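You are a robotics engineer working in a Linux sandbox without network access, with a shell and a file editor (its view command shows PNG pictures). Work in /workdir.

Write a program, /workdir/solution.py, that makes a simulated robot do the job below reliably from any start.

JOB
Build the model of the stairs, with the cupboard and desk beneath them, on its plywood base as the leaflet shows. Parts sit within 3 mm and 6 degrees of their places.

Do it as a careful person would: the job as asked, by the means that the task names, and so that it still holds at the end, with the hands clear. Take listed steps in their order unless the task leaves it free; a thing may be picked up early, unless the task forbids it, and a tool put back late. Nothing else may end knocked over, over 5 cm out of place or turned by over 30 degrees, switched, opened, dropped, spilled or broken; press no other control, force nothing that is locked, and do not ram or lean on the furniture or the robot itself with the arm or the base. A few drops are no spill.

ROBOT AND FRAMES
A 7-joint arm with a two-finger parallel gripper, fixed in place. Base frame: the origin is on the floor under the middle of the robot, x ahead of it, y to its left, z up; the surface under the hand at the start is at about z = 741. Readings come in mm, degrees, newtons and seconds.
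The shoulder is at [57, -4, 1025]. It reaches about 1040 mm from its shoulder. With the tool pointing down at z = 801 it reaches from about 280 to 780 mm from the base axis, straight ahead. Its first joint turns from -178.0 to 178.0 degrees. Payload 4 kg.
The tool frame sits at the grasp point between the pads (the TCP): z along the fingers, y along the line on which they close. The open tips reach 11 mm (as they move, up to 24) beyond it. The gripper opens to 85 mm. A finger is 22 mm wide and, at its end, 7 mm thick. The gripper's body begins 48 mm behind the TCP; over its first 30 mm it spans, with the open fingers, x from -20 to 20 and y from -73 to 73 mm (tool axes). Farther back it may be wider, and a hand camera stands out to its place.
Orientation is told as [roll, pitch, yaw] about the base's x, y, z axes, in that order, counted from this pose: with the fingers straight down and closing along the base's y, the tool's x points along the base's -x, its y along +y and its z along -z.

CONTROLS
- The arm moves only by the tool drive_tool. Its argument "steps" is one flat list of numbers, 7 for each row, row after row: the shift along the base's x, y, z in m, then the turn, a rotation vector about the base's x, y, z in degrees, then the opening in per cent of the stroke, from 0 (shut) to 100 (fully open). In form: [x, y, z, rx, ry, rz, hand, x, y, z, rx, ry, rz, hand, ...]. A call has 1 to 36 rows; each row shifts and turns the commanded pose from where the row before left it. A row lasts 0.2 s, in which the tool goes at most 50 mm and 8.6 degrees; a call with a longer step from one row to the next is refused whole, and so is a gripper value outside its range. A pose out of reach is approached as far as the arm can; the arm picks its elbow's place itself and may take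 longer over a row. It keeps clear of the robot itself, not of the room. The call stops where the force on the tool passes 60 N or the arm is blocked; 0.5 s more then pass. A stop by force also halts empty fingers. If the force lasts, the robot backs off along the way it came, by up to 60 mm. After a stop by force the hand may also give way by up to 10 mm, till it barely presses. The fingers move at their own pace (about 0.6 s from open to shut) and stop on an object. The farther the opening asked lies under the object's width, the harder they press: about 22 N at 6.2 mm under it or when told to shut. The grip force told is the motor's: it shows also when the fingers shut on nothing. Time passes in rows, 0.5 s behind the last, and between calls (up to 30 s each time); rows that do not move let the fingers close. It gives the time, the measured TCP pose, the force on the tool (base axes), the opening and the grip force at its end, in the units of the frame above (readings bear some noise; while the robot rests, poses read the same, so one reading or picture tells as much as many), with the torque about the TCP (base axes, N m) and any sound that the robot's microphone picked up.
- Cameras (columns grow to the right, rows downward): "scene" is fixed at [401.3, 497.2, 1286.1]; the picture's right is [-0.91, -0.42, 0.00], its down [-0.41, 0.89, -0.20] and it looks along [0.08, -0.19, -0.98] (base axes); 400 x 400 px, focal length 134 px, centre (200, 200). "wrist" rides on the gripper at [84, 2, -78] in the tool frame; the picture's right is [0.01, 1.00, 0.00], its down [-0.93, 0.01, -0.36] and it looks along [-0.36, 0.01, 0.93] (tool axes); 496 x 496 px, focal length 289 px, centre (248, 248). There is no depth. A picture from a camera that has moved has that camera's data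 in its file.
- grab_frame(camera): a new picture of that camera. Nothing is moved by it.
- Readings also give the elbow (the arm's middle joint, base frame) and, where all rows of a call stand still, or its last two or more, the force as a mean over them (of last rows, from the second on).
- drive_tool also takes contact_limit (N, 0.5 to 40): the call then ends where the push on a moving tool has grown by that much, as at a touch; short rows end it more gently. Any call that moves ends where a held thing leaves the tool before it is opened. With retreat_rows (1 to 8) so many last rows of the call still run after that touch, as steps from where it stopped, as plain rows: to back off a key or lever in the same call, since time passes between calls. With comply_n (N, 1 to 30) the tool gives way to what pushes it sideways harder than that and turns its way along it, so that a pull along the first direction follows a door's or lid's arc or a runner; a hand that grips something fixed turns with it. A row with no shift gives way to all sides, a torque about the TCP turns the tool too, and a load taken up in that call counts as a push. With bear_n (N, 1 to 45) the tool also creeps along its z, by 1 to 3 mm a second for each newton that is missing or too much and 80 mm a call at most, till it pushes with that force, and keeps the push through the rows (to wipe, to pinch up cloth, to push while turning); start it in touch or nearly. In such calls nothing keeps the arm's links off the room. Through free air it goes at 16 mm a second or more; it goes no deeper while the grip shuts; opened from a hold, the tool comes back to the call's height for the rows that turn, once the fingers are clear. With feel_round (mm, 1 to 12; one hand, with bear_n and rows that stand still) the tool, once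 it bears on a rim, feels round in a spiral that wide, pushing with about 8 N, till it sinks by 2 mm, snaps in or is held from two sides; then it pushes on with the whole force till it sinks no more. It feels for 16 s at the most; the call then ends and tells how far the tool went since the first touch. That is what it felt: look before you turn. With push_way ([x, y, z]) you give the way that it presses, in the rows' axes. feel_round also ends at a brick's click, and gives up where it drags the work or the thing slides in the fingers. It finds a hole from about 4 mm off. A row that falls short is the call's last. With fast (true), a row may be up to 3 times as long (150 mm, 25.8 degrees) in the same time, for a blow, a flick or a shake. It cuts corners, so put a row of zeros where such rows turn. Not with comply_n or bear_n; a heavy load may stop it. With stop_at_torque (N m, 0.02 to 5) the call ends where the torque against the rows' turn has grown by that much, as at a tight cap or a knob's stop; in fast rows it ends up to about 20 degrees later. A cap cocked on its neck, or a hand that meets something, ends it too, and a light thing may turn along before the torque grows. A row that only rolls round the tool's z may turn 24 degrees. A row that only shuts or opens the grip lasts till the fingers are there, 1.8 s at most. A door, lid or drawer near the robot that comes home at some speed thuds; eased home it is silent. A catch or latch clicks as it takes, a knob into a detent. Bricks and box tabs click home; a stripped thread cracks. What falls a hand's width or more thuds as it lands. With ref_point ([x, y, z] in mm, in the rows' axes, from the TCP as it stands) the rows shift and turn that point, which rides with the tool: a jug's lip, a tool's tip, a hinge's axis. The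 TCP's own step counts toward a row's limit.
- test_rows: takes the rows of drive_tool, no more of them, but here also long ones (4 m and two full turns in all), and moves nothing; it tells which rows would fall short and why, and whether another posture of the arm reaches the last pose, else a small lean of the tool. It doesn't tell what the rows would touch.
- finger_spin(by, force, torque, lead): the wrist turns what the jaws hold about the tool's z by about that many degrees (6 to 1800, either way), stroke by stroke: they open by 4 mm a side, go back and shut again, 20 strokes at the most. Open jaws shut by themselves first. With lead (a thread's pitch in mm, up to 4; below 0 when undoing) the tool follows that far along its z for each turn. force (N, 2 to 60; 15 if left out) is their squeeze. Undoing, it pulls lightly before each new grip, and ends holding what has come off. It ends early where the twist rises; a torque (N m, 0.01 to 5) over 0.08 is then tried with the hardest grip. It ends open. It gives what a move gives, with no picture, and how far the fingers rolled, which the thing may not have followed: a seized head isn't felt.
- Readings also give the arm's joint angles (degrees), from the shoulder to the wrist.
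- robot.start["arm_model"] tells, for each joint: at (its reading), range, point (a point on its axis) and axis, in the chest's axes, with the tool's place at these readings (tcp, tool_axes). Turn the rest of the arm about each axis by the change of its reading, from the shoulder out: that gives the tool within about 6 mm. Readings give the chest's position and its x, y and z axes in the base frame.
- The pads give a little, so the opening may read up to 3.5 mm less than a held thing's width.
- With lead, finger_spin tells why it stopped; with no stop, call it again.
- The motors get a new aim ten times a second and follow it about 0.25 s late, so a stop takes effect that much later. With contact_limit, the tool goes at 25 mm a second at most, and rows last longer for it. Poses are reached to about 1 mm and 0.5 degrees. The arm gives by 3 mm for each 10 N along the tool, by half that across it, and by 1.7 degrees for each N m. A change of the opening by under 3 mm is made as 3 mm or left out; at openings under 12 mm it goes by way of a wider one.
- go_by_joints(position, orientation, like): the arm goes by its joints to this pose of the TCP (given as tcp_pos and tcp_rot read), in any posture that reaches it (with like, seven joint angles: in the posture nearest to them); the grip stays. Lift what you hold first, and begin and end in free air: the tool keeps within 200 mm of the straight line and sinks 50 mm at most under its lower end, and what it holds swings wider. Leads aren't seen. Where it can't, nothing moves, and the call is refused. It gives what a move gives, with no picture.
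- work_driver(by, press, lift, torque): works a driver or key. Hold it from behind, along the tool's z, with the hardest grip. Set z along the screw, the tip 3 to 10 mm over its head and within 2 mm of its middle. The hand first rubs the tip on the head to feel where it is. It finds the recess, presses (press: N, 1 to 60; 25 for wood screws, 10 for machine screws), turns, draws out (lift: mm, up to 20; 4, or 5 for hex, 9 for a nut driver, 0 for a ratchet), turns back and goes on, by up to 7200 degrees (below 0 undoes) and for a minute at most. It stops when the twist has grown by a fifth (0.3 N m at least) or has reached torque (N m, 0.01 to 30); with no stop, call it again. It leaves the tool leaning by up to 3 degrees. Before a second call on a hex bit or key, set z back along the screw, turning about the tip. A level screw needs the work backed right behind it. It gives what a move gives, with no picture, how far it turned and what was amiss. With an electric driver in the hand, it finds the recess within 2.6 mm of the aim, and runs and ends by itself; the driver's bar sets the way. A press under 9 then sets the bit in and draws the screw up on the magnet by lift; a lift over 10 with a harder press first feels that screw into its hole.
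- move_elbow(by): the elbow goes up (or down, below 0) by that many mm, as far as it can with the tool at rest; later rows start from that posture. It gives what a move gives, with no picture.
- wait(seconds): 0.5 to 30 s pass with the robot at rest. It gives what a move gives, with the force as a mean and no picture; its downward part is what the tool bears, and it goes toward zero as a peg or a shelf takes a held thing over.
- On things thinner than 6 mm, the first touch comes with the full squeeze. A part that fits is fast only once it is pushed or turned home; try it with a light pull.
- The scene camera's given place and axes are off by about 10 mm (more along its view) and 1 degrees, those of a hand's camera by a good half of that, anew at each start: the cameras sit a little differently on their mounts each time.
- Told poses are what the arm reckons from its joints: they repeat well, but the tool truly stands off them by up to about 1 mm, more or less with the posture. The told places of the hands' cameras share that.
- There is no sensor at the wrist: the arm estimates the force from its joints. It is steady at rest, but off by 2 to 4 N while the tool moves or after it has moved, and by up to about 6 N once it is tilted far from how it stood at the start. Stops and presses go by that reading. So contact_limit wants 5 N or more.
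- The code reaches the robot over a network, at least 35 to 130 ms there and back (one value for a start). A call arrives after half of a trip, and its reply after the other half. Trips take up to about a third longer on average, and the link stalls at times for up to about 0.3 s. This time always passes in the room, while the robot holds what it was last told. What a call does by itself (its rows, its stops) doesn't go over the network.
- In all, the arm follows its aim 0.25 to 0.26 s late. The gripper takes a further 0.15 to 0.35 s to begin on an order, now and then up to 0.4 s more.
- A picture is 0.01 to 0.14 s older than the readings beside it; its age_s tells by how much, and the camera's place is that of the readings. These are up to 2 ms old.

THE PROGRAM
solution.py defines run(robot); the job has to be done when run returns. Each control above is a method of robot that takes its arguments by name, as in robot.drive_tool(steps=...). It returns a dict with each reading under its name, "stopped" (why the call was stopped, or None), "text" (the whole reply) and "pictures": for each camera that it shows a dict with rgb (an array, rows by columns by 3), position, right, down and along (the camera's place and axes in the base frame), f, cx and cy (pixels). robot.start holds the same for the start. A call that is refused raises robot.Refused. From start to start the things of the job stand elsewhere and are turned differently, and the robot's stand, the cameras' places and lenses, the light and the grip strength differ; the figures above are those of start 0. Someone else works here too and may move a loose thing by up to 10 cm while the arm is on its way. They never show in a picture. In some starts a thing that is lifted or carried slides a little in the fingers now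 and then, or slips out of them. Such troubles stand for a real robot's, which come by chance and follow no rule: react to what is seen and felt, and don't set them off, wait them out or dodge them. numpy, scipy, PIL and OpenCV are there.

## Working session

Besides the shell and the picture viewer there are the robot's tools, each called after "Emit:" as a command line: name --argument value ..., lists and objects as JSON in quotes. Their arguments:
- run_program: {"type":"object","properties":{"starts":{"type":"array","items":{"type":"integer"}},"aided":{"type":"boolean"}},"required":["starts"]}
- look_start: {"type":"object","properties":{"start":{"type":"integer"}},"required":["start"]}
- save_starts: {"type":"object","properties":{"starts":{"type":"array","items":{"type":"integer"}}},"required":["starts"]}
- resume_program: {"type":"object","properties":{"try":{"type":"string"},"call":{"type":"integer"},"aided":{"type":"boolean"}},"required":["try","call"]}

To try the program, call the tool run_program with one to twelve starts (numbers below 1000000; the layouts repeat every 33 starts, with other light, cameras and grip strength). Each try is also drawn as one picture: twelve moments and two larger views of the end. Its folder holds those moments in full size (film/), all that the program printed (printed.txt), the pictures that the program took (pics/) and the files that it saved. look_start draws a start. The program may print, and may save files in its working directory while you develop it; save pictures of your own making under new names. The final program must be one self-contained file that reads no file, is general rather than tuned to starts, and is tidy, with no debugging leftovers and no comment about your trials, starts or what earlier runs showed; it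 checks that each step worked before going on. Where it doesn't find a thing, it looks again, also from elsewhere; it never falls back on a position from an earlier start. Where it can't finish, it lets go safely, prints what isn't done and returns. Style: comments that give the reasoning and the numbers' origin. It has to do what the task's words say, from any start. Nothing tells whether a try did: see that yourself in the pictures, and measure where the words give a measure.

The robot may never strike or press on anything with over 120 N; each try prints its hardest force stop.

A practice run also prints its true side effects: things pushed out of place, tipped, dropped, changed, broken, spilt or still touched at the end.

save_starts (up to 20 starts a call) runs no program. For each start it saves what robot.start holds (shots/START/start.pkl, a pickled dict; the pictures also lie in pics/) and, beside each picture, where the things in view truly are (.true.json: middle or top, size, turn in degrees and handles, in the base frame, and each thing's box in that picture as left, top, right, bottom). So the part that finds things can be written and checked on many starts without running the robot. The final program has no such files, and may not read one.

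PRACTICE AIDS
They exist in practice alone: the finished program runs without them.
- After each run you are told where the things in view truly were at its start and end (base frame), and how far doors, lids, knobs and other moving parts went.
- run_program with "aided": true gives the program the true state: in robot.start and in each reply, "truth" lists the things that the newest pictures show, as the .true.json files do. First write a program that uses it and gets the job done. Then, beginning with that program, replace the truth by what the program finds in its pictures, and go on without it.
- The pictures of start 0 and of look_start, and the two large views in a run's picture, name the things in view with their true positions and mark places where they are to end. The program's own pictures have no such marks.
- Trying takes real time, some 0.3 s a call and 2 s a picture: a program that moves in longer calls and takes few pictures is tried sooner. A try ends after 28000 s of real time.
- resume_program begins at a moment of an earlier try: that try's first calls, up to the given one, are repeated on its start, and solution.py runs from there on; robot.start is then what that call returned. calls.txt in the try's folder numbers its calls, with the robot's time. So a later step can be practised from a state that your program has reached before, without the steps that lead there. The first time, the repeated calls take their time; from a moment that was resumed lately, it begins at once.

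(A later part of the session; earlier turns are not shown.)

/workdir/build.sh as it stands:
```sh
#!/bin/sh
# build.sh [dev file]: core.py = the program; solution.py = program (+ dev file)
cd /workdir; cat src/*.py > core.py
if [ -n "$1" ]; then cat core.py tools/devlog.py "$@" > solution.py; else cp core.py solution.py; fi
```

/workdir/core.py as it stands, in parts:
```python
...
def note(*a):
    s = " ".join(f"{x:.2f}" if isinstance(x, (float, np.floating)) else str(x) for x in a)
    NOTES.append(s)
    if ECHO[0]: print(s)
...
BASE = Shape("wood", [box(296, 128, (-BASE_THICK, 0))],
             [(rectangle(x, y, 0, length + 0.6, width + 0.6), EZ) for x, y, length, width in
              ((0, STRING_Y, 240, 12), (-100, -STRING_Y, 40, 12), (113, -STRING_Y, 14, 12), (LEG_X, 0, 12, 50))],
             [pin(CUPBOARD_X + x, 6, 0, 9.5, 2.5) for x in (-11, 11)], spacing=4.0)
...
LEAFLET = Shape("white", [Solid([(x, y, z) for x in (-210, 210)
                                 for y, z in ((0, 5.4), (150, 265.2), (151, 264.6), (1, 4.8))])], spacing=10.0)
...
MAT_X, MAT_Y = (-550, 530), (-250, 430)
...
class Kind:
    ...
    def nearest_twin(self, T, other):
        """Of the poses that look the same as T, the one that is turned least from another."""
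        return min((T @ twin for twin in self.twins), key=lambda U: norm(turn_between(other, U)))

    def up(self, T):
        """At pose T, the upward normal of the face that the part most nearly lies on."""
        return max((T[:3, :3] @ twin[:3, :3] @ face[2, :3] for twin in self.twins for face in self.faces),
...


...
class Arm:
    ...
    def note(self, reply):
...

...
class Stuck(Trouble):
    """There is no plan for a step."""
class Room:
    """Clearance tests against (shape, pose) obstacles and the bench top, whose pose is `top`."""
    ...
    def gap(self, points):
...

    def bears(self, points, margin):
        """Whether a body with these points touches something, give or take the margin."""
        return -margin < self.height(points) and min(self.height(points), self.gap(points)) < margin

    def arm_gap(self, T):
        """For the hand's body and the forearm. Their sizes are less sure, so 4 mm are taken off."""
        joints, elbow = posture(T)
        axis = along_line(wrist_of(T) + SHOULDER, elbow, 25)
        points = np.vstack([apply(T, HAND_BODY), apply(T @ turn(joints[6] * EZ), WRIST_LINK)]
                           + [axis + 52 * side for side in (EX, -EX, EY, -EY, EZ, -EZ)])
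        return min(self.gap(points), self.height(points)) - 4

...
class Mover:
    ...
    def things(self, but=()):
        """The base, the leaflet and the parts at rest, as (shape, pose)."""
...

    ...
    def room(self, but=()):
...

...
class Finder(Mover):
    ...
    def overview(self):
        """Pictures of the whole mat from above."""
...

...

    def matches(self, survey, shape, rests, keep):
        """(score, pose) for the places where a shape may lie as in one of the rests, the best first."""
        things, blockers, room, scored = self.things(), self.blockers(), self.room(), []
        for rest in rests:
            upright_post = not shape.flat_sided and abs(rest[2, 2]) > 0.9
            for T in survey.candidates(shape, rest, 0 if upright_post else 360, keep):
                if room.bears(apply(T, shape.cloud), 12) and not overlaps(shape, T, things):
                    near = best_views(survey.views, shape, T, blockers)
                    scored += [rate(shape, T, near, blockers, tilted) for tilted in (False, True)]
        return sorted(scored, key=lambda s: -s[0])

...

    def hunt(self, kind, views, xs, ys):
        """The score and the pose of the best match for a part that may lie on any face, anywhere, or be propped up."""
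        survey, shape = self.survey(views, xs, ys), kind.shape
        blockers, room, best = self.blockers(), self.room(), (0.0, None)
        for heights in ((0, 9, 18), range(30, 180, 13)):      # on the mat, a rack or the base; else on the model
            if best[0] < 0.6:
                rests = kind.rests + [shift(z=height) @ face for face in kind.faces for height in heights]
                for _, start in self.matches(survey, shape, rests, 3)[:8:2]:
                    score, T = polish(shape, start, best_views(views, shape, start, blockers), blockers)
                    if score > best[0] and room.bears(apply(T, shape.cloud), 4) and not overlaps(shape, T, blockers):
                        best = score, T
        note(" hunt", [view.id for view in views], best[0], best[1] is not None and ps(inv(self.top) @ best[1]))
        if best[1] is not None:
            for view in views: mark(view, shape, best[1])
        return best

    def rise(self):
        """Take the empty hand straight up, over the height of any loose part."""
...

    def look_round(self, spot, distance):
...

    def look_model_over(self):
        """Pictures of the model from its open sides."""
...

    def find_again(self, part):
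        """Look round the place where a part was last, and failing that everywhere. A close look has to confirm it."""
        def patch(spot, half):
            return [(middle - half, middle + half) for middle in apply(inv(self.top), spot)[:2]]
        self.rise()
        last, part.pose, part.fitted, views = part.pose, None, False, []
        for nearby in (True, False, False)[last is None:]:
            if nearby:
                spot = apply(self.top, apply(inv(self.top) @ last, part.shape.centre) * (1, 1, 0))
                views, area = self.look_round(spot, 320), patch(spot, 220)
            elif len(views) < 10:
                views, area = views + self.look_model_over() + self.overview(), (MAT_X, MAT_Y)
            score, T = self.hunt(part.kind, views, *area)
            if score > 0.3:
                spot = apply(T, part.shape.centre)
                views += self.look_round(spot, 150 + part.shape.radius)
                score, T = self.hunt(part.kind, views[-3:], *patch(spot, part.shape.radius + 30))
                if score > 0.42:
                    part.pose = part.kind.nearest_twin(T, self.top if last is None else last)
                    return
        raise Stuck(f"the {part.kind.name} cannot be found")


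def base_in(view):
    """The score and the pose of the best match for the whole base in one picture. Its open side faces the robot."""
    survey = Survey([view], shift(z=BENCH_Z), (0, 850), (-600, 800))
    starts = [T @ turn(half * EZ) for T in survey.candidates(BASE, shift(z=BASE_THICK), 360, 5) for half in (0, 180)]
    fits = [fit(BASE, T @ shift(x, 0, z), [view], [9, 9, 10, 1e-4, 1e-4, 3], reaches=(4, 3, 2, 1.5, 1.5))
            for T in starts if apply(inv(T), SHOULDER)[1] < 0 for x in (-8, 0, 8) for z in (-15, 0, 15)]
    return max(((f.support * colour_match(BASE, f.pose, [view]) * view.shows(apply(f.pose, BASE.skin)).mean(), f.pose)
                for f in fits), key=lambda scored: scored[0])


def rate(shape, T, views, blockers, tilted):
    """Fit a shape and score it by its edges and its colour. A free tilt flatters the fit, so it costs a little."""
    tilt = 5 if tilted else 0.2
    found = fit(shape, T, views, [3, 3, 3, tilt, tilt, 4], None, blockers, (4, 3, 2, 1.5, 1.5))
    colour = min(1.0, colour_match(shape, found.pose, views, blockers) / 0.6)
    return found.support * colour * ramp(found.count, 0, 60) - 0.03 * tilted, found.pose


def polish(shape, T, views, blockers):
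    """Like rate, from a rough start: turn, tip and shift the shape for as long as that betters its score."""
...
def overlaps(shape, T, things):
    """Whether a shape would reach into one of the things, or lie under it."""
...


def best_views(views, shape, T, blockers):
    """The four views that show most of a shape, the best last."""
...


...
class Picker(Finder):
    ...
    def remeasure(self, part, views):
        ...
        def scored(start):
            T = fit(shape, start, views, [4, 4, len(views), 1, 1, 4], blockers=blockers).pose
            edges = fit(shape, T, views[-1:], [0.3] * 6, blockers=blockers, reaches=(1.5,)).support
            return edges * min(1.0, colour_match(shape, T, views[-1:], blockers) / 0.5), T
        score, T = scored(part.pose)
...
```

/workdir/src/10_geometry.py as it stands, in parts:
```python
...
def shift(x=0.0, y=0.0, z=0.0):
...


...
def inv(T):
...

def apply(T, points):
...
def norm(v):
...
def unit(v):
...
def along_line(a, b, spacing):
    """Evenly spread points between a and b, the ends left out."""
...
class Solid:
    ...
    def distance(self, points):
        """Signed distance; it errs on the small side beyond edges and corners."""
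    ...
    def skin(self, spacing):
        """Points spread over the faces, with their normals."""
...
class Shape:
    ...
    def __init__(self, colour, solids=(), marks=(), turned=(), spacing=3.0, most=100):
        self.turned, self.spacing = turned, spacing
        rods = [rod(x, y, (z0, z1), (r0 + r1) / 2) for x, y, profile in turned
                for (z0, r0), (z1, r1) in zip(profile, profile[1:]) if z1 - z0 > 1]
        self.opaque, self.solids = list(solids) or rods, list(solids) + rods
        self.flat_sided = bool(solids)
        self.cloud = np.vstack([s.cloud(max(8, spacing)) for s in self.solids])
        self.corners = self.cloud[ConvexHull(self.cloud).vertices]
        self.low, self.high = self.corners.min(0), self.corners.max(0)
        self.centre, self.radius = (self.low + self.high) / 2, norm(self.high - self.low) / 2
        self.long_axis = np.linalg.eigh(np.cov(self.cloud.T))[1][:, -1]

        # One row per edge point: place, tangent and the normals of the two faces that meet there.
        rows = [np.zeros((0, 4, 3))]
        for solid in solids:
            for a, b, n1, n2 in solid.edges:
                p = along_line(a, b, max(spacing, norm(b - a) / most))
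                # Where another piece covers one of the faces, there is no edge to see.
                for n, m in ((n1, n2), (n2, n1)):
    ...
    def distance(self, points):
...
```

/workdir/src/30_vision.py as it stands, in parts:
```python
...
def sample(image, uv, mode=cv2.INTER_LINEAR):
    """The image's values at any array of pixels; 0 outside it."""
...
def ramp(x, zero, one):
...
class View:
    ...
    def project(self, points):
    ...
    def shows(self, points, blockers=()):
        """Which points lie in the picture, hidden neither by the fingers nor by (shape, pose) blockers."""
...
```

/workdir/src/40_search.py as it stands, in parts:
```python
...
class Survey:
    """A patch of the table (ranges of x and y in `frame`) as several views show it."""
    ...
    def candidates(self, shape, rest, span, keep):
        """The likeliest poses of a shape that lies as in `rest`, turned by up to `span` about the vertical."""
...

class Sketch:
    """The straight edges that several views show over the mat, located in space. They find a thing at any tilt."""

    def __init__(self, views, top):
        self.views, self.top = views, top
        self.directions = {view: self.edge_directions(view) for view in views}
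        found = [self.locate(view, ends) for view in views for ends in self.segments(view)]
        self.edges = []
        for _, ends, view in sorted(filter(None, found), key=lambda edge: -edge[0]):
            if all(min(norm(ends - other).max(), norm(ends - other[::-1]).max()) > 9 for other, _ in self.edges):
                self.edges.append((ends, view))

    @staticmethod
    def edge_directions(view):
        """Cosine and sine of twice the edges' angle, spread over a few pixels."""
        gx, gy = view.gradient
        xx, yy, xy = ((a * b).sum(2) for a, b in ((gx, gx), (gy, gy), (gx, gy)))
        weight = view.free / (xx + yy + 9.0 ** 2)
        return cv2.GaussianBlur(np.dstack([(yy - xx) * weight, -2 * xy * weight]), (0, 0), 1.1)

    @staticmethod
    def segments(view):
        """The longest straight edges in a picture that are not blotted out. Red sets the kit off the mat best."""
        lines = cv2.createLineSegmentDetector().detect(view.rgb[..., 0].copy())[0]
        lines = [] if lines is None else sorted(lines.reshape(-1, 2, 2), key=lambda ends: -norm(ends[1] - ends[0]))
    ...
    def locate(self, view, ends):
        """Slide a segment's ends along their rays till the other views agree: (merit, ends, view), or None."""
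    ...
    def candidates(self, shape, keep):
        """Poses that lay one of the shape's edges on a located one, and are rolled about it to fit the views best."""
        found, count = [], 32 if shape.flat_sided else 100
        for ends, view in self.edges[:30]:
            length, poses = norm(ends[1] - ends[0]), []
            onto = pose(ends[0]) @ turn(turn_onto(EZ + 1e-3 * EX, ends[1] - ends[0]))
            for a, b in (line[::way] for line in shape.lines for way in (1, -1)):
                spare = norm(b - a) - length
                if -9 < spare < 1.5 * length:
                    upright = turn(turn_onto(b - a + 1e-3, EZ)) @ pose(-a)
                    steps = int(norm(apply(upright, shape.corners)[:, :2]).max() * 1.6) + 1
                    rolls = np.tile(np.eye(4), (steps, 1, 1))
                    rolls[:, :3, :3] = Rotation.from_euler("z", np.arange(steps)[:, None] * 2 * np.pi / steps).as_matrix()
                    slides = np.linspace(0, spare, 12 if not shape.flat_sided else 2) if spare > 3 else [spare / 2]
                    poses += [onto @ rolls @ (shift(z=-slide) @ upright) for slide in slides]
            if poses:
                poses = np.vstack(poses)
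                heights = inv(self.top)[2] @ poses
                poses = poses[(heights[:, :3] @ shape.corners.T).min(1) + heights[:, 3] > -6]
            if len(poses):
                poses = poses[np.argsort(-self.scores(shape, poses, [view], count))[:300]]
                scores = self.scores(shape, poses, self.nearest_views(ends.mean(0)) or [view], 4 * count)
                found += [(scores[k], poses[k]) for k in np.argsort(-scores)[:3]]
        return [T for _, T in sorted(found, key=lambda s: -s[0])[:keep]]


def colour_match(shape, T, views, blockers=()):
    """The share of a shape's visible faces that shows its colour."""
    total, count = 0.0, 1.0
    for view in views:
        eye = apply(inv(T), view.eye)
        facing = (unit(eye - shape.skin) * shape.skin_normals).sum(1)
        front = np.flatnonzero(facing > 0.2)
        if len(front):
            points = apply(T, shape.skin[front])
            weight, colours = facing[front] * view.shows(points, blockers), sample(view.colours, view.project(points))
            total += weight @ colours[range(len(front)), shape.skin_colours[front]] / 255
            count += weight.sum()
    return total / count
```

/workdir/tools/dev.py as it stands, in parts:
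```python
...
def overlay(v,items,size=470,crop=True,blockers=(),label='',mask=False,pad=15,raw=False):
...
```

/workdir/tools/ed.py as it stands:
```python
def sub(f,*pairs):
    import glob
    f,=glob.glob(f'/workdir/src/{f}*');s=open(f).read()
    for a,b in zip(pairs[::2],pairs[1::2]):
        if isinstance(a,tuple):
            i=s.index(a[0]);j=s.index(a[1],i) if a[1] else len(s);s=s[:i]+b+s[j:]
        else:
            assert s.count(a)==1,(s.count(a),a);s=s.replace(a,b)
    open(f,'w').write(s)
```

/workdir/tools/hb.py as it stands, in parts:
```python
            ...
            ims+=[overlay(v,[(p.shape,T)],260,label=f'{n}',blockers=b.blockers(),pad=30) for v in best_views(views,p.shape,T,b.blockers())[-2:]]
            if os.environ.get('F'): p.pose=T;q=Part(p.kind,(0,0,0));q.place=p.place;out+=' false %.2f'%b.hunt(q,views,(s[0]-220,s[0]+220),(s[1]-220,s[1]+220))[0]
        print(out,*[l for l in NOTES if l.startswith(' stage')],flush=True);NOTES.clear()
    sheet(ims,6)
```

View /workdir/v/a.png

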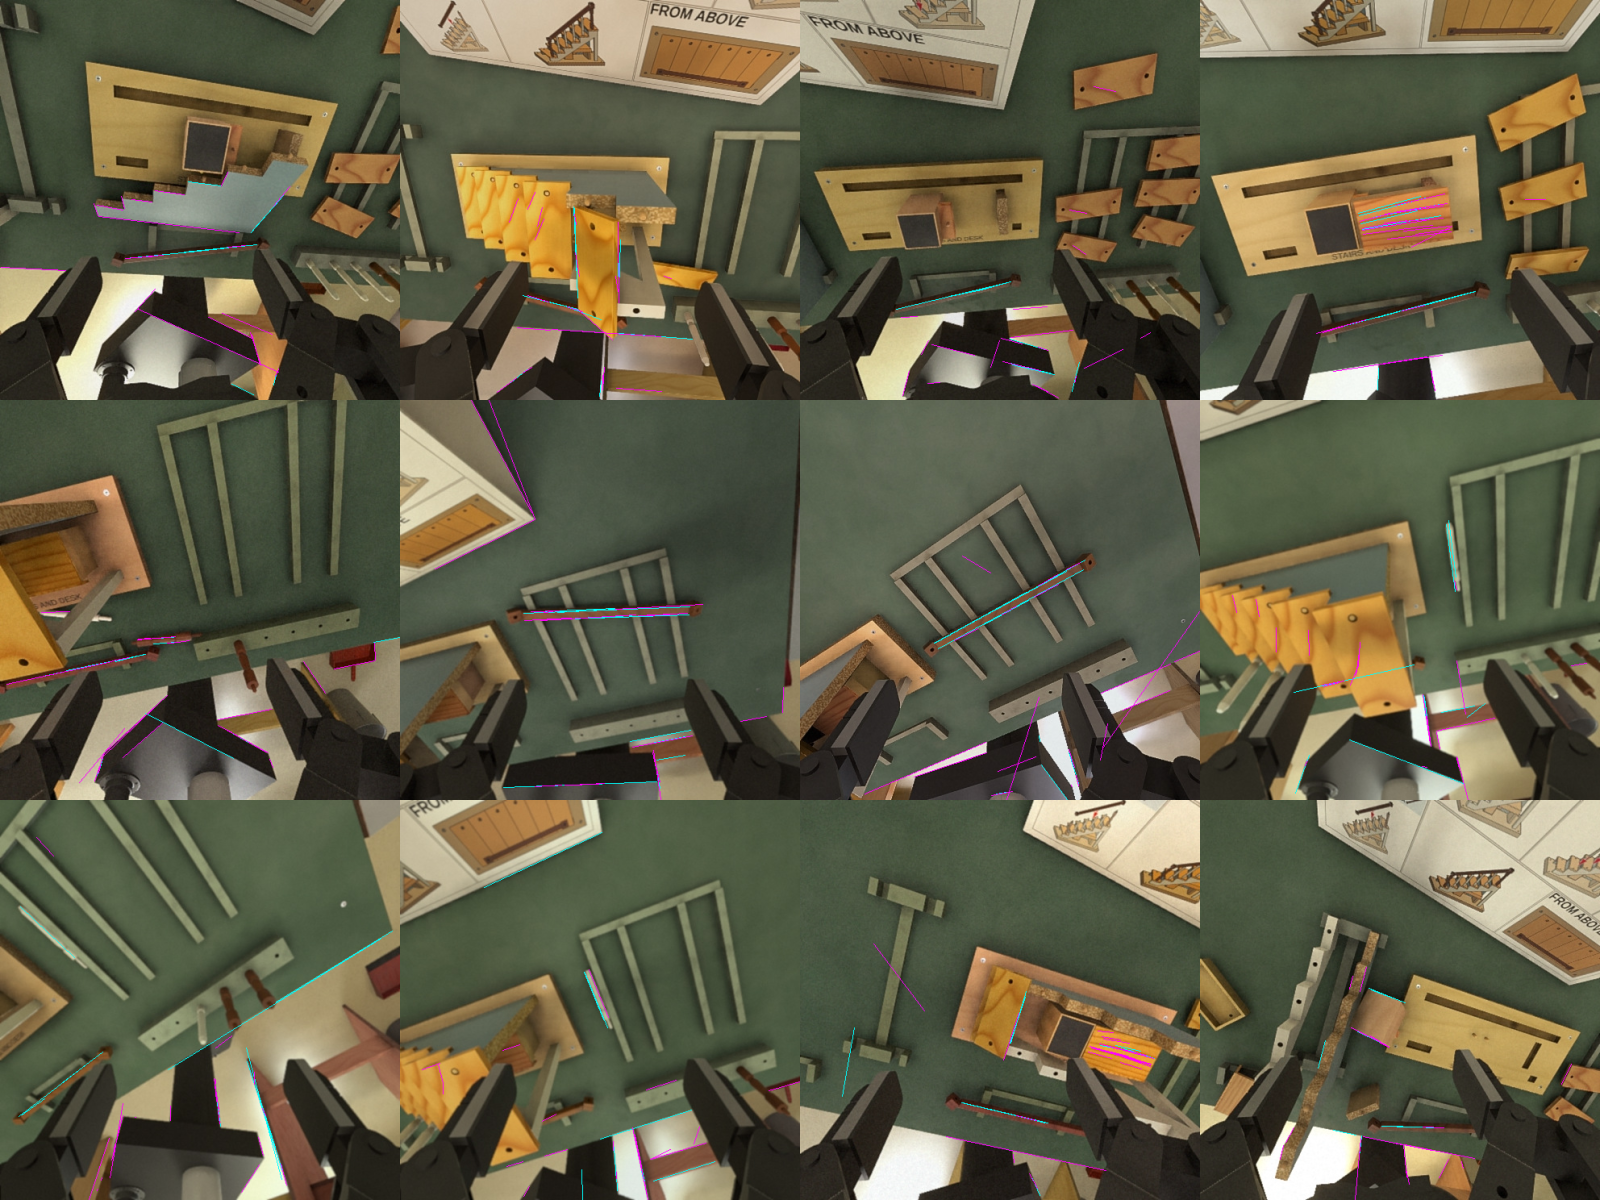

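```bash
cd /workdir/tools; python3 - <<'E'
from ed import sub
sub('40',('class Sketch:','    @staticmethod\n    def edge_directions'),'''class Sketch:
    """The straight edges that several views show over the mat, located in space. They find a thing at any tilt.

    Edges that lie on one of the known (shape, pose) things, such as their grain, are left out.
    """

    def __init__(self, views, top, things):
        self.views, self.top = views, top
        self.directions = {view: self.edge_directions(view) for view in views}
        found = [self.locate(view, ends) for view in views for ends in self.segments(view)]
        self.edges = []
        for _, ends, view in sorted(filter(None, found), key=lambda edge: -edge[0]):
            new = all(min(norm(ends - other).max(), norm(ends - other[::-1]).max()) > 9 for other, _ in self.edges)
            if new and all(shape.distance(apply(inv(T), along_line(*ends, 8))).max() > 1 for shape, T in things):
                self.edges.append((ends, view))

''','for ends, view in self.edges[:30]:','for ends, view in self.edges[:60]:',
'''        return [T for _, T in sorted(found, key=lambda s: -s[0])[:keep]]

''','''        return distinct(shape, found, keep)


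def distinct(shape, scored, keep):
    """Of (score, pose) pairs, the best poses that do not fill much the same space."""
    kept = []
    for _, T in sorted(scored, key=lambda s: -s[0]):
        if len(kept) < keep and all(shape.distance(apply(inv(U) @ T, shape.corners)).max() > 3 for U in kept):
            kept.append(T)
    return kept

''')
sub('70','''        things, blockers, room, scored = self.things(), self.blockers(), self.room(), []
''','''        blockers, scored = self.blockers(), []
''','''if room.bears(apply(T, shape.cloud), 12) and not overlaps(shape, T, things):''','''if self.may_rest(shape, T, 12):''',
'''    def matches(self''','''    def may_rest(self, shape, T, margin):
        """Whether a shape would touch something that can bear it, give or take the margin, and have the room."""
        bearers = Room([thing for thing in self.blockers() if thing[0] is not LEAFLET], self.top)
        points = apply(T, shape.cloud)
        height = bearers.height(points)
        return -margin < height and min(height, bearers.gap(points)) < margin and not overlaps(shape, T, self.things())

    def matches(self''',
('    def hunt(self','        note(" hunt"'),'''    def hunt(self, part, views, xs, ys):
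        """The score and the pose of the best match for a part that may lie on any face, anywhere, or be propped up."""
        kind, shape = part.kind, part.shape
        survey, blockers, best = self.survey(views, xs, ys), self.blockers(), (0.0, None)

        def lying(heights):
            return [shift(z=height) @ face for face in kind.faces for height in heights]

        def rounds():
            """By its edges, or at its place; level on the mat, a rack or the base; level on the model."""
            starts = Sketch(views, self.top, blockers).candidates(shape, 16)
            scored = [rate(shape, T, best_views(views, shape, T, blockers), blockers, True) for T in starts]
            yield distinct(shape, [s for s in scored if self.may_rest(shape, s[1], 8)], 3) + [self.base @ part.place]
            yield distinct(shape, self.matches(survey, shape, kind.rests + lying((0, 9, 18)), 3), 4)
            model = Survey(views, self.top, *np.transpose([BASE.low - 60, BASE.high + 60])[:2])
            yield distinct(shape, self.matches(model, shape, lying(range(30, 180, 13)), 2), 3)
        for starts in rounds():
            for start in starts:
                score, T = polish(shape, start, best_views(views, shape, start, blockers), blockers)
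                if score > best[0] and self.may_rest(shape, T, 4):
                    best = score, T
            note(" stage", best[0])
            if best[0] > 0.9 * kind.clear:
                break
''',
('    def find_again(self','\n\ndef base_in'),'''    def find_again(self, part):
        """Look round the place where a part was last, and failing that everywhere. A close look has to confirm it."""
        def patch(spot, half):
            return [(middle - half, middle + half) for middle in apply(inv(self.top), spot)[:2]]
        self.rise()
        last, part.pose, part.fitted, views, best = part.pose, None, False, [], (0.0, None)
        for nearby in (True, False, False)[last is None:]:
            if nearby:
                spot = apply(self.top, apply(inv(self.top) @ last, part.shape.centre) * (1, 1, 0))
                views, area = self.look_round(spot, 320), patch(spot, 220)
            elif len(views) < 10:
                views, area = views + self.look_model_over() + self.overview(), (MAT_X, MAT_Y)
            score, T = self.hunt(part, views, *area)
            if score > 0.3:
                spot = apply(T, part.shape.centre)
                views += self.look_round(spot, 150 + part.shape.radius)
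                best = max(best, self.hunt(part, views[-3:], *patch(spot, part.shape.radius + 30)), key=lambda s: s[0])
            if best[0] > 0.75 * part.kind.clear:
                break
        if best[0] < 0.62 * part.kind.clear:
            raise Stuck(f"the {part.kind.name} cannot be found")
        part.pose = part.kind.nearest_twin(best[1], self.top if last is None else last)
''')
sub('60',('    def bears(self','    def arm_gap'),'')
E
cd ..; ./build.sh; cd tools; (F=1 timeout 570 python3 hb.py $(seq 0 9) > /tmp/h1.txt 2>&1; cp ../v/a.png ../v/b.png) & timeout 570 python3 t4.py 015_start0 011_start1 017_start2 011_start5 011_start6 013_start7 013_start8 013_start9 > /tmp/h2.txt 2>&1; wait; cat /tmp/h1.txt /tmp/h2.txt
```

```text
0 017_start10:4t1:71 wall string 0.73 10s tilt 61 off 1.3 z -1,-3 false 0.34  stage 0.73  stage 0.34  stage 0.34  stage 0.34
1 017_start16:4t1:59 wall string 0.88 16s tilt 90 off 1.4 z -1,-1 false 0.44  stage 0.88  stage 0.44  stage 0.44  stage 0.44
2 017_start19:10t1:150 tread 0.79 10s tilt None off nan z nan,nan false 0.60  stage 0.79  stage 0.60  stage 0.60  stage 0.60
3 017_start19:10t1:170 tread 0.73 26s tilt None off nan z nan,nan false 0.70  stage 0.73  stage 0.73  stage 0.73  stage 0.70  stage 0.70  stage 0.70
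4 017_start10:1t1:45 desk leg 0.53 26s tilt 10 off 0.7 z -0,-5 false 0.45  stage 0.53  stage 0.53  stage 0.53  stage 0.23  stage 0.45  stage 0.45
5 017_start17:3t1:53 desk lid 0.60 34s tilt 2 off 26.6 z -35,1 false 0.55  stage 0.60  stage 0.60  stage 0.60  stage 0.55  stage 0.55  stage 0.55
6 017_start17:3t4:66 desk lid 0.59 28s tilt 2 off 16.0 z -38,6 false 0.60  stage 0.59  stage 0.59  stage 0.59  stage 0.60  stage 0.60  stage 0.60
7 017_start2:16t1:145 newel post 0.55 5s tilt 90 off 1.0 z 1,-2 false 0.29  stage 0.55  stage 0.00  stage 0.28  stage 0.29
8 015_start0:18t2:145 handrail 0.52 49s tilt None off nan z nan,nan false 0.28  stage 0.52  stage 0.52  stage 0.52  stage 0.17  stage 0.17  stage 0.28
015_start0 19 [(0.55, 'hand0.55'), (0.56, 'deskleg'), (0.58, 'balu0.58')] [(0.39, 'deskwell'), (0.44, 'trea0.44')] moved 0.2 handrail 36s
011_start1 19 [(0.65, 'hand0.65'), (0.72, 'deskleg'), (0.72, 'newepost')] [(0.46, 'deskwell'), (0.51, 'trea0.51')] moved 0.2 baluster 34s
017_start2 19 [(0.58, 'hand0.58'), (0.58, 'newepost'), (0.62, 'newepost')] [(0.4, 'deskwell'), (0.46, 'trea0.46')] moved 0.1 baluster 36s
011_start5 19 [(0.54, 'newepost'), (0.55, 'newepost'), (0.61, 'hand0.61')] [(0.45, 'trea0.45'), (0.47, 'desklid')] moved 0.2 tread 36s
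011_start6 19 [(0.63, 'hand0.63'), (0.65, 'newepost'), (0.67, 'newepost')] [(0.5, 'trea0.50'), (0.52, 'deskwell')] moved 0.2 desk lid 37s
013_start7 19 [(0.64, 'newepost'), (0.7, 'balu0.70'), (0.7, 'newepost')] [(0.44, 'deskwell'), (0.45, 'trea0.45')] moved 0.2 desk leg 33s
013_start8 19 [(0.57, 'newepost'), (0.61, 'newepost'), (0.64, 'hand0.64')] [(0.42, 'deskwell'), (0.55, 'trea0.55')] moved 0.2 desk lid 33s
013_start9 19 [(0.56, 'hand0.56'), (0.58, 'newepost'), (0.63, 'newepost')] [(0.42, 'deskwell'), (0.47, 'trea0.47')] moved 0.2 tread 33s
```

```bash
cd /workdir/tools; (timeout 570 python3 hb.py 2 3 4 5 6 8 > /tmp/h1.txt 2>&1) & timeout 570 python3 t4.py 013_start10 015_start11 011_start12 015_start13 015_start14 015_start15 017_start16 017_start17 017_start19 > /tmp/h2.txt 2>&1; wait; cat /tmp/h1.txt /tmp/h2.txt
```

```text
2 017_start19:10t1:150 tread 0.79 8s tilt None off nan z nan,nan  stage 0.79
3 017_start19:10t1:170 tread 0.73 23s tilt None off nan z nan,nan  stage 0.73  stage 0.73  stage 0.73
4 017_start10:1t1:45 desk leg 0.53 23s tilt 10 off 0.7 z -0,-5  stage 0.53  stage 0.53  stage 0.53
5 017_start17:3t1:53 desk lid 0.60 35s tilt 2 off 26.6 z -35,1  stage 0.60  stage 0.60  stage 0.60
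6 017_start17:3t4:66 desk lid 0.59 32s tilt 2 off 16.0 z -38,6  stage 0.59  stage 0.59  stage 0.59
8 015_start0:18t2:145 handrail 0.52 59s tilt None off nan z nan,nan  stage 0.52  stage 0.52  stage 0.52
013_start10 19 [(0.55, 'deskleg'), (0.57, 'newepost'), (0.58, 'hand0.58')] [(0.36, 'deskwell'), (0.42, 'trea0.42')] moved 0.2 tread 28s
015_start11 19 [(0.43, 'hand0.43'), (0.5, 'balu0.50'), (0.54, 'balu0.54')] [(0.34, 'deskwell'), (0.39, 'trea0.39')] moved 0.6 handrail 29s
011_start12 19 [(0.56, 'newepost'), (0.57, 'hand0.57'), (0.58, 'newepost')] [(0.42, 'wallstri'), (0.5, 'trea0.50')] moved 0.2 desk lid 33s
015_start13 19 [(0.58, 'trea0.58'), (0.62, 'newepost'), (0.64, 'hand0.64')] [(0.46, 'deskwell'), (0.48, 'trea0.48')] moved 0.7 tread 32s
015_start14 19 [(0.64, 'newepost'), (0.66, 'balu0.66'), (0.66, 'hand0.66')] [(0.41, 'deskwell'), (0.51, 'trea0.51')] moved 0.2 handrail 33s
015_start15 19 [(0.52, 'hand0.52'), (0.54, 'balu0.54'), (0.55, 'cupb0.55')] [(0.36, 'deskwell'), (0.42, 'trea0.42')] moved 0.2 handrail 32s
017_start16 19 [(0.62, 'hand0.62'), (0.66, 'newepost'), (0.66, 'newepost')] [(0.48, 'deskwell'), (0.5, 'trea0.50')] moved 0.4 tread 33s
017_start17 19 [(0.6, 'newepost'), (0.61, 'hand0.61'), (0.61, 'newepost')] [(0.41, 'deskwell'), (0.43, 'trea0.43')] moved 0.1 newel post 33s
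017_start19 19 [(0.6, 'hand0.60'), (0.64, 'newepost'), (0.67, 'balu0.67')] [(0.42, 'deskwell'), (0.5, 'trea0.50')] moved 0.0 handrail 36s
```

View /workdir/v/a.png

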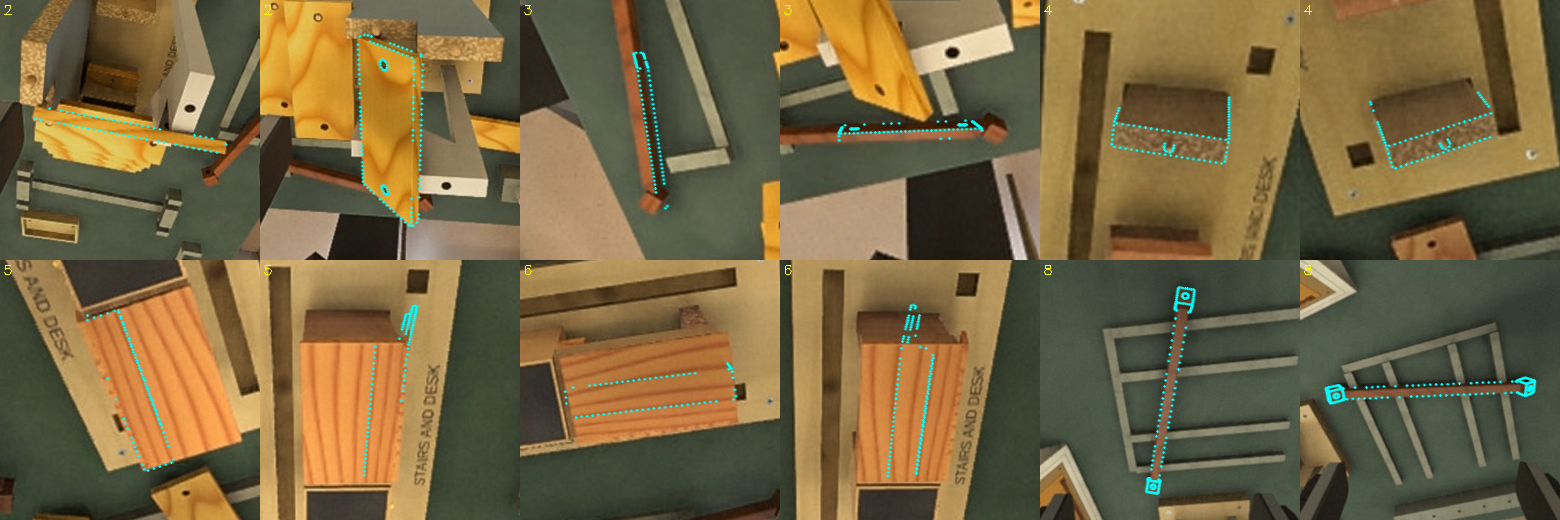

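```bash
cd /workdir/tools; grep -n "colour_match\|\.spacing\|overlaps" ../src/*.py; python3 - <<'E'
from ed import sub
sub('10','self.turned, self.spacing = turned, spacing\n','self.turned = turned\n',
'''        self.long_axis =''','''        self.spacing = max(spacing, 2 * self.radius / most)
        self.long_axis =''')
sub('40',('def colour_match',None),'''def colour_match(shape, T, views, blockers=(), enough=1.0):
    """The share of a shape's visible faces that shows its colour, against the share that is `enough`; 1 at most.

    It is lowered where most of the shape is hidden, for then anything fits.
    """
    total, shown, whole = 0.0, 1.0, 1.0
    for view in views:
        eye = apply(inv(T), view.eye)
        facing = (unit(eye - shape.skin) * shape.skin_normals).sum(1)
        front = np.flatnonzero(facing > 0.2)
        if len(front):
            points = apply(T, shape.skin[front])
            weight, colours = facing[front] * view.shows(points, blockers), sample(view.colours, view.project(points))
            total += weight @ colours[range(len(front)), shape.skin_colours[front]] / 255
            shown += weight.sum()
            whole += facing[front].sum()
    return min(total / shown / enough, 1.0) * ramp(shown / whole, 0, 0.45)


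''')
sub('70','colour = min(1.0, colour_match(shape, found.pose, views, blockers) / 0.6)','colour = colour_match(shape, found.pose, views, blockers, 0.6)',
'''        return -margin < height and min(height, bearers.gap(points)) < margin and not overlaps(shape, T, self.things())
''','''        if height < -margin or min(height, bearers.gap(points)) > margin or overlaps(shape, T, self.things()):
            return False
        # A board that cuts through another is not freed by a small shift. Slots and holes excuse the base and the posts.
        boards = Room([thing for thing in bearers.obstacles if thing[0] is not BASE and thing[0].flat_sided], self.top)
        return not shape.flat_sided or any(boards.gap(points + 0.7 * margin * unit(np.array(way))) > -0.7
                                           for way in itertools.product((0, 1, -1), repeat=3))
''')
sub('80','edges * min(1.0, colour_match(shape, T, views[-1:], blockers) / 0.5), T','edges * colour_match(shape, T, views[-1:], blockers, 0.5), T')
E
cd ..; ./build.sh; cd tools; sed -i 's/sheet(ims,6)/sheet(ims,6,os.environ.get("O","\/workdir\/v\/a.png"))/; s/\*\[l for l in NOTES if l.startswith(. stage.)\]/*[l[7:] for l in NOTES if l.startswith(" stage")]/' hb.py; (F=1 O=/workdir/v/b.png timeout 570 python3 hb.py $(seq 9 22) > /tmp/h2.txt 2>&1) & F=1 timeout 570 python3 hb.py 0 1 2 3 4 5 6 7 8 > /tmp/h1.txt 2>&1; wait; cat /tmp/h1.txt /tmp/h2.txt
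```

```text
../src/10_geometry.py:165:        self.turned, self.spacing = turned, spacing
../src/30_vision.py:100:            lines += list(self.project(apply(T, points[:, None] + tangents[:, None] * shape.spacing * [[-0.6], [0.6]])))
../src/40_search.py:186:def colour_match(shape, T, views, blockers=()):
../src/70_finder.py:110:        return -margin < height and min(height, bearers.gap(points)) < margin and not overlaps(shape, T, self.things())
../src/70_finder.py:130:                if not overlaps(kind.shape, T, self.things()):
../src/70_finder.py:208:    return max(((f.support * colour_match(BASE, f.pose, [view]) * view.shows(apply(f.pose, BASE.skin)).mean(), f.pose)
../src/70_finder.py:216:    colour = min(1.0, colour_match(shape, found.pose, views, blockers) / 0.6)
../src/70_finder.py:235:def overlaps(shape, T, things):
../src/80_hands.py:72:            return edges * min(1.0, colour_match(shape, T, views[-1:], blockers) / 0.5), T
0 017_start10:4t1:71 wall string 0.73 11s tilt 61 off 1.3 z -1,-3 false 0.21 0.73 0.21 0.21 0.21
1 017_start16:4t1:59 wall string 0.88 14s tilt 90 off 1.4 z -1,-1 false 0.08 0.88 0.00 0.00 0.08
2 017_start19:10t1:150 tread 0.80 10s tilt None off nan z nan,nan false 0.51 0.80 0.51 0.51 0.51
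3 017_start19:10t1:170 tread 0.70 27s tilt None off nan z nan,nan false 0.64 0.70 0.70 0.70 0.64 0.64 0.64
4 017_start10:1t1:45 desk leg 0.53 21s tilt 10 off 0.7 z -0,-5 false 0.37 0.53 0.53 0.53 0.00 0.33 0.37
5 017_start17:3t1:53 desk lid 0.46 30s tilt 2 off 16.4 z 17,14 false 0.34 0.00 0.34 0.46 0.00 0.34 0.34
6 017_start17:3t4:66 desk lid 0.38 28s tilt 2 off 12.8 z 11,12 false 0.35 0.00 0.29 0.38 0.00 0.29 0.35
7 017_start2:16t1:145 newel post 0.55 6s tilt 90 off 1.0 z 1,-2 false 0.29 0.55 0.00 0.28 0.29
8 015_start0:18t2:145 handrail 0.52 55s tilt None off nan z nan,nan false 0.07 0.52 0.52 0.52 0.05 0.05 0.07
9 015_start13:18t2:142 handrail 0.63 58s tilt 33 off 1.4 z 108,-110 false 0.11 0.63 0.63 0.63 0.00 0.00 0.11
10 015_start0:3t2:41 desk lid 0.84 8s tilt 16 off 1.0 z 11,-1 false 0.46 0.84 0.36 0.46 0.46
11 015_start10:3t1:40 desk lid 0.76 8s tilt 180 off 0.6 z -1,1 false 0.27 0.76 0.27 0.27 0.27
12 015_start11:18t2:165 handrail 0.54 57s tilt 33 off 0.6 z 108,-110 false 0.02 0.54 0.54 0.54 0.02 0.02 0.02
13 015_start13:0t1:20 cupboard 0.86 8s tilt 0 off 0.6 z -0,-0 false 0.24 0.86 0.24 0.24 0.24
14 015_start14:3t1:39 desk lid 0.85 6s tilt 5 off 0.8 z -1,-1 false 0.29 0.85 0.00 0.00 0.29
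15 015_start14:7t1:72 tread 0.88 7s tilt None off nan z nan,nan false 0.58 0.88 0.58 0.58 0.58
16 015_start14:7t3:85 tread 0.82 9s tilt None off nan z nan,nan false 0.41 0.82 0.41 0.41 0.41
17 015_start15:14t1:113 baluster 0.80 6s tilt 91 off 0.8 z 1,-2 false 0.59 0.80 0.11 0.59 0.59
18 015_start15:14t3:127 baluster 0.61 13s tilt 0 off 142.4 z -4,-86 false 0.61 0.00 0.61 0.61 0.00 0.61 0.61
19 015_start15:15t1:169 baluster 0.81 6s tilt 91 off 0.4 z 1,-1 false 0.55 0.81 0.30 0.55 0.55
```

View /workdir/v/a.png

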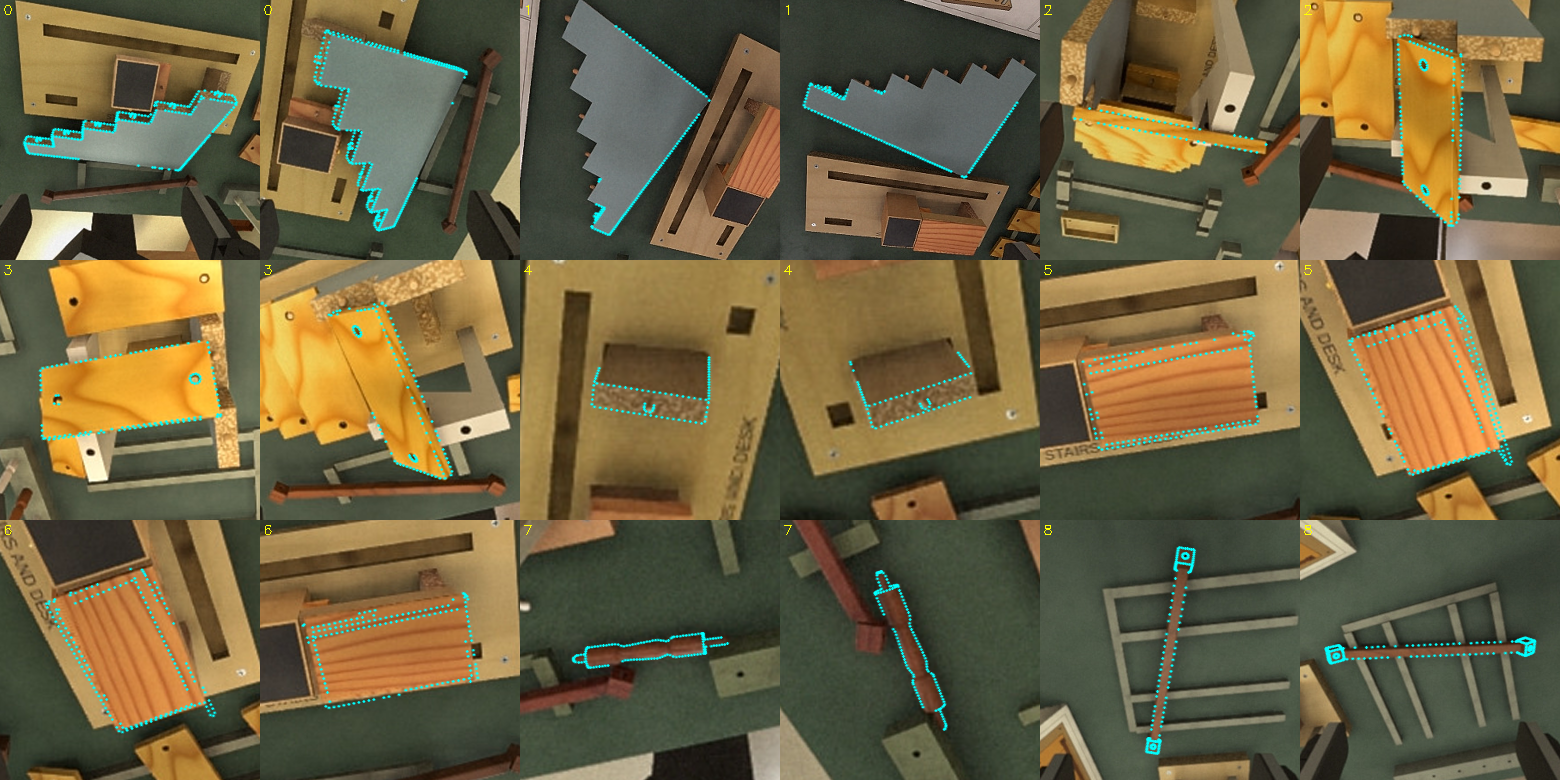

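```bash
cd /workdir/tools; python3 - <<'E'
from ed import sub
sub('70','''                if score > best[0] and self.may_rest(shape, T, 4):
''','''                if score > best[0] and (norm((T - place)[:3, 3]) < 9 or self.may_rest(shape, T, 4)):
''',' + [self.base @ part.place]',' + [place]','''        kind, shape = part.kind, part.shape
        survey,''','''        kind, shape, place = part.kind, part.shape, self.base @ part.place
        survey,''','if best[0] > 0.9 * kind.clear:','if best[0] > 0.82 * kind.clear:')
s=open('hb.py').read()
s=s.replace("out+=' false %.2f'%b.hunt(q,views,(s[0]-220,s[0]+220),(s[1]-220,s[1]+220))[0]","f,U=b.hunt(q,views,(s[0]-220,s[0]+220),(s[1]-220,s[1]+220));out+=' false %.2f'%f;ims[-2:]=[overlay(v,[(p.shape,U)],260,label=f'{n} false',blockers=b.blockers(),pad=30) for v in views]")
open('hb.py','w').write(s)
E
cd ..; ./build.sh; cd tools; (O=/workdir/v/b.png timeout 570 python3 hb.py 5 6 $(seq 20 37) > /tmp/h2.txt 2>&1) & F=1 timeout 570 python3 hb.py 2 3 15 17 18 10 > /tmp/h1.txt 2>&1; wait; cat /tmp/h1.txt /tmp/h2.txt
```

```text
2 017_start19:10t1:150 tread 0.80 9s tilt None off nan z nan,nan false 0.51 0.80 0.51 0.51 0.51
3 017_start19:10t1:170 tread 0.70 7s tilt None off nan z nan,nan false 0.64 0.70 0.64 0.64 0.64
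15 015_start14:7t1:72 tread 0.88 7s tilt None off nan z nan,nan false 0.58 0.88 0.58 0.58 0.58
17 015_start15:14t1:113 baluster 0.80 6s tilt 91 off 0.8 z 1,-2 false 0.59 0.80 0.11 0.59
18 015_start15:14t3:127 baluster 0.61 9s tilt 0 off 142.4 z -4,-86 false 0.61 0.00 0.61 0.00 0.61
10 015_start0:3t2:41 desk lid 0.84 7s tilt 16 off 1.0 z 11,-1 false 0.46 0.84 0.36 0.46 0.46
5 017_start17:3t1:53 desk lid 0.70 5s tilt 2 off 0.9 z -1,1 0.70
6 017_start17:3t4:66 desk lid 0.71 5s tilt 2 off 0.6 z -1,0 0.71
20 015_start2:7t1:68 tread 0.76 7s tilt 30 off 1.7 z -1,-1 0.76
21 015_start2:7t3:78 tread 0.73 6s tilt 30 off 1.6 z -1,-0 0.73
22 017_start10:0t1:22 cupboard 0.70 10s tilt 65 off 0.7 z 12,-1 0.70
23 017_start10:5t1:91 open string 0.86 7s tilt 76 off 0.3 z -0,-4 0.86
24 017_start16:2t1:34 desk well 0.79 8s tilt 0 off 1.3 z -2,-1 0.79
25 017_start17:0t1:22 cupboard 0.80 9s tilt 0 off 1.2 z -1,-1 0.80
26 017_start17:4t1:90 wall string 0.84 13s tilt 90 off 0.9 z -1,-1 0.84
27 017_start17:6t1:117 tread 0.79 7s tilt 0 off 0.8 z -1,-1 0.79
28 017_start17:9t1:167 tread 0.84 6s tilt 23 off 1.1 z -1,-0 0.84
29 017_start17:11t1:205 tread 0.81 8s tilt 0 off 0.6 z -1,-0 0.81
30 017_start18:4t1:95 wall string 0.79 10s tilt 90 off 1.5 z -1,-1 0.79
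31 017_start18:5t1:104 open string 0.76 8s tilt 90 off 1.1 z -2,-1 0.76
32 017_start19:0t1:22 cupboard 0.72 8s tilt 0 off 0.5 z 0,0 0.72
33 017_start19:9t1:131 tread 0.80 7s tilt 18 off 0.6 z -0,-0 0.80
34 017_start19:14t1:217 baluster 0.87 4s tilt 91 off 0.7 z 2,-2 0.87
35 017_start19:14t3:227 baluster 0.80 8s tilt 91 off 0.4 z 2,-0 0.80
36 017_start2:7t1:71 tread 0.76 7s tilt 180 off 0.7 z -1,-0 0.76
37 017_start2:12t1:114 baluster 0.86 6s tilt 91 off 1.3 z 3,-2 0.86
```

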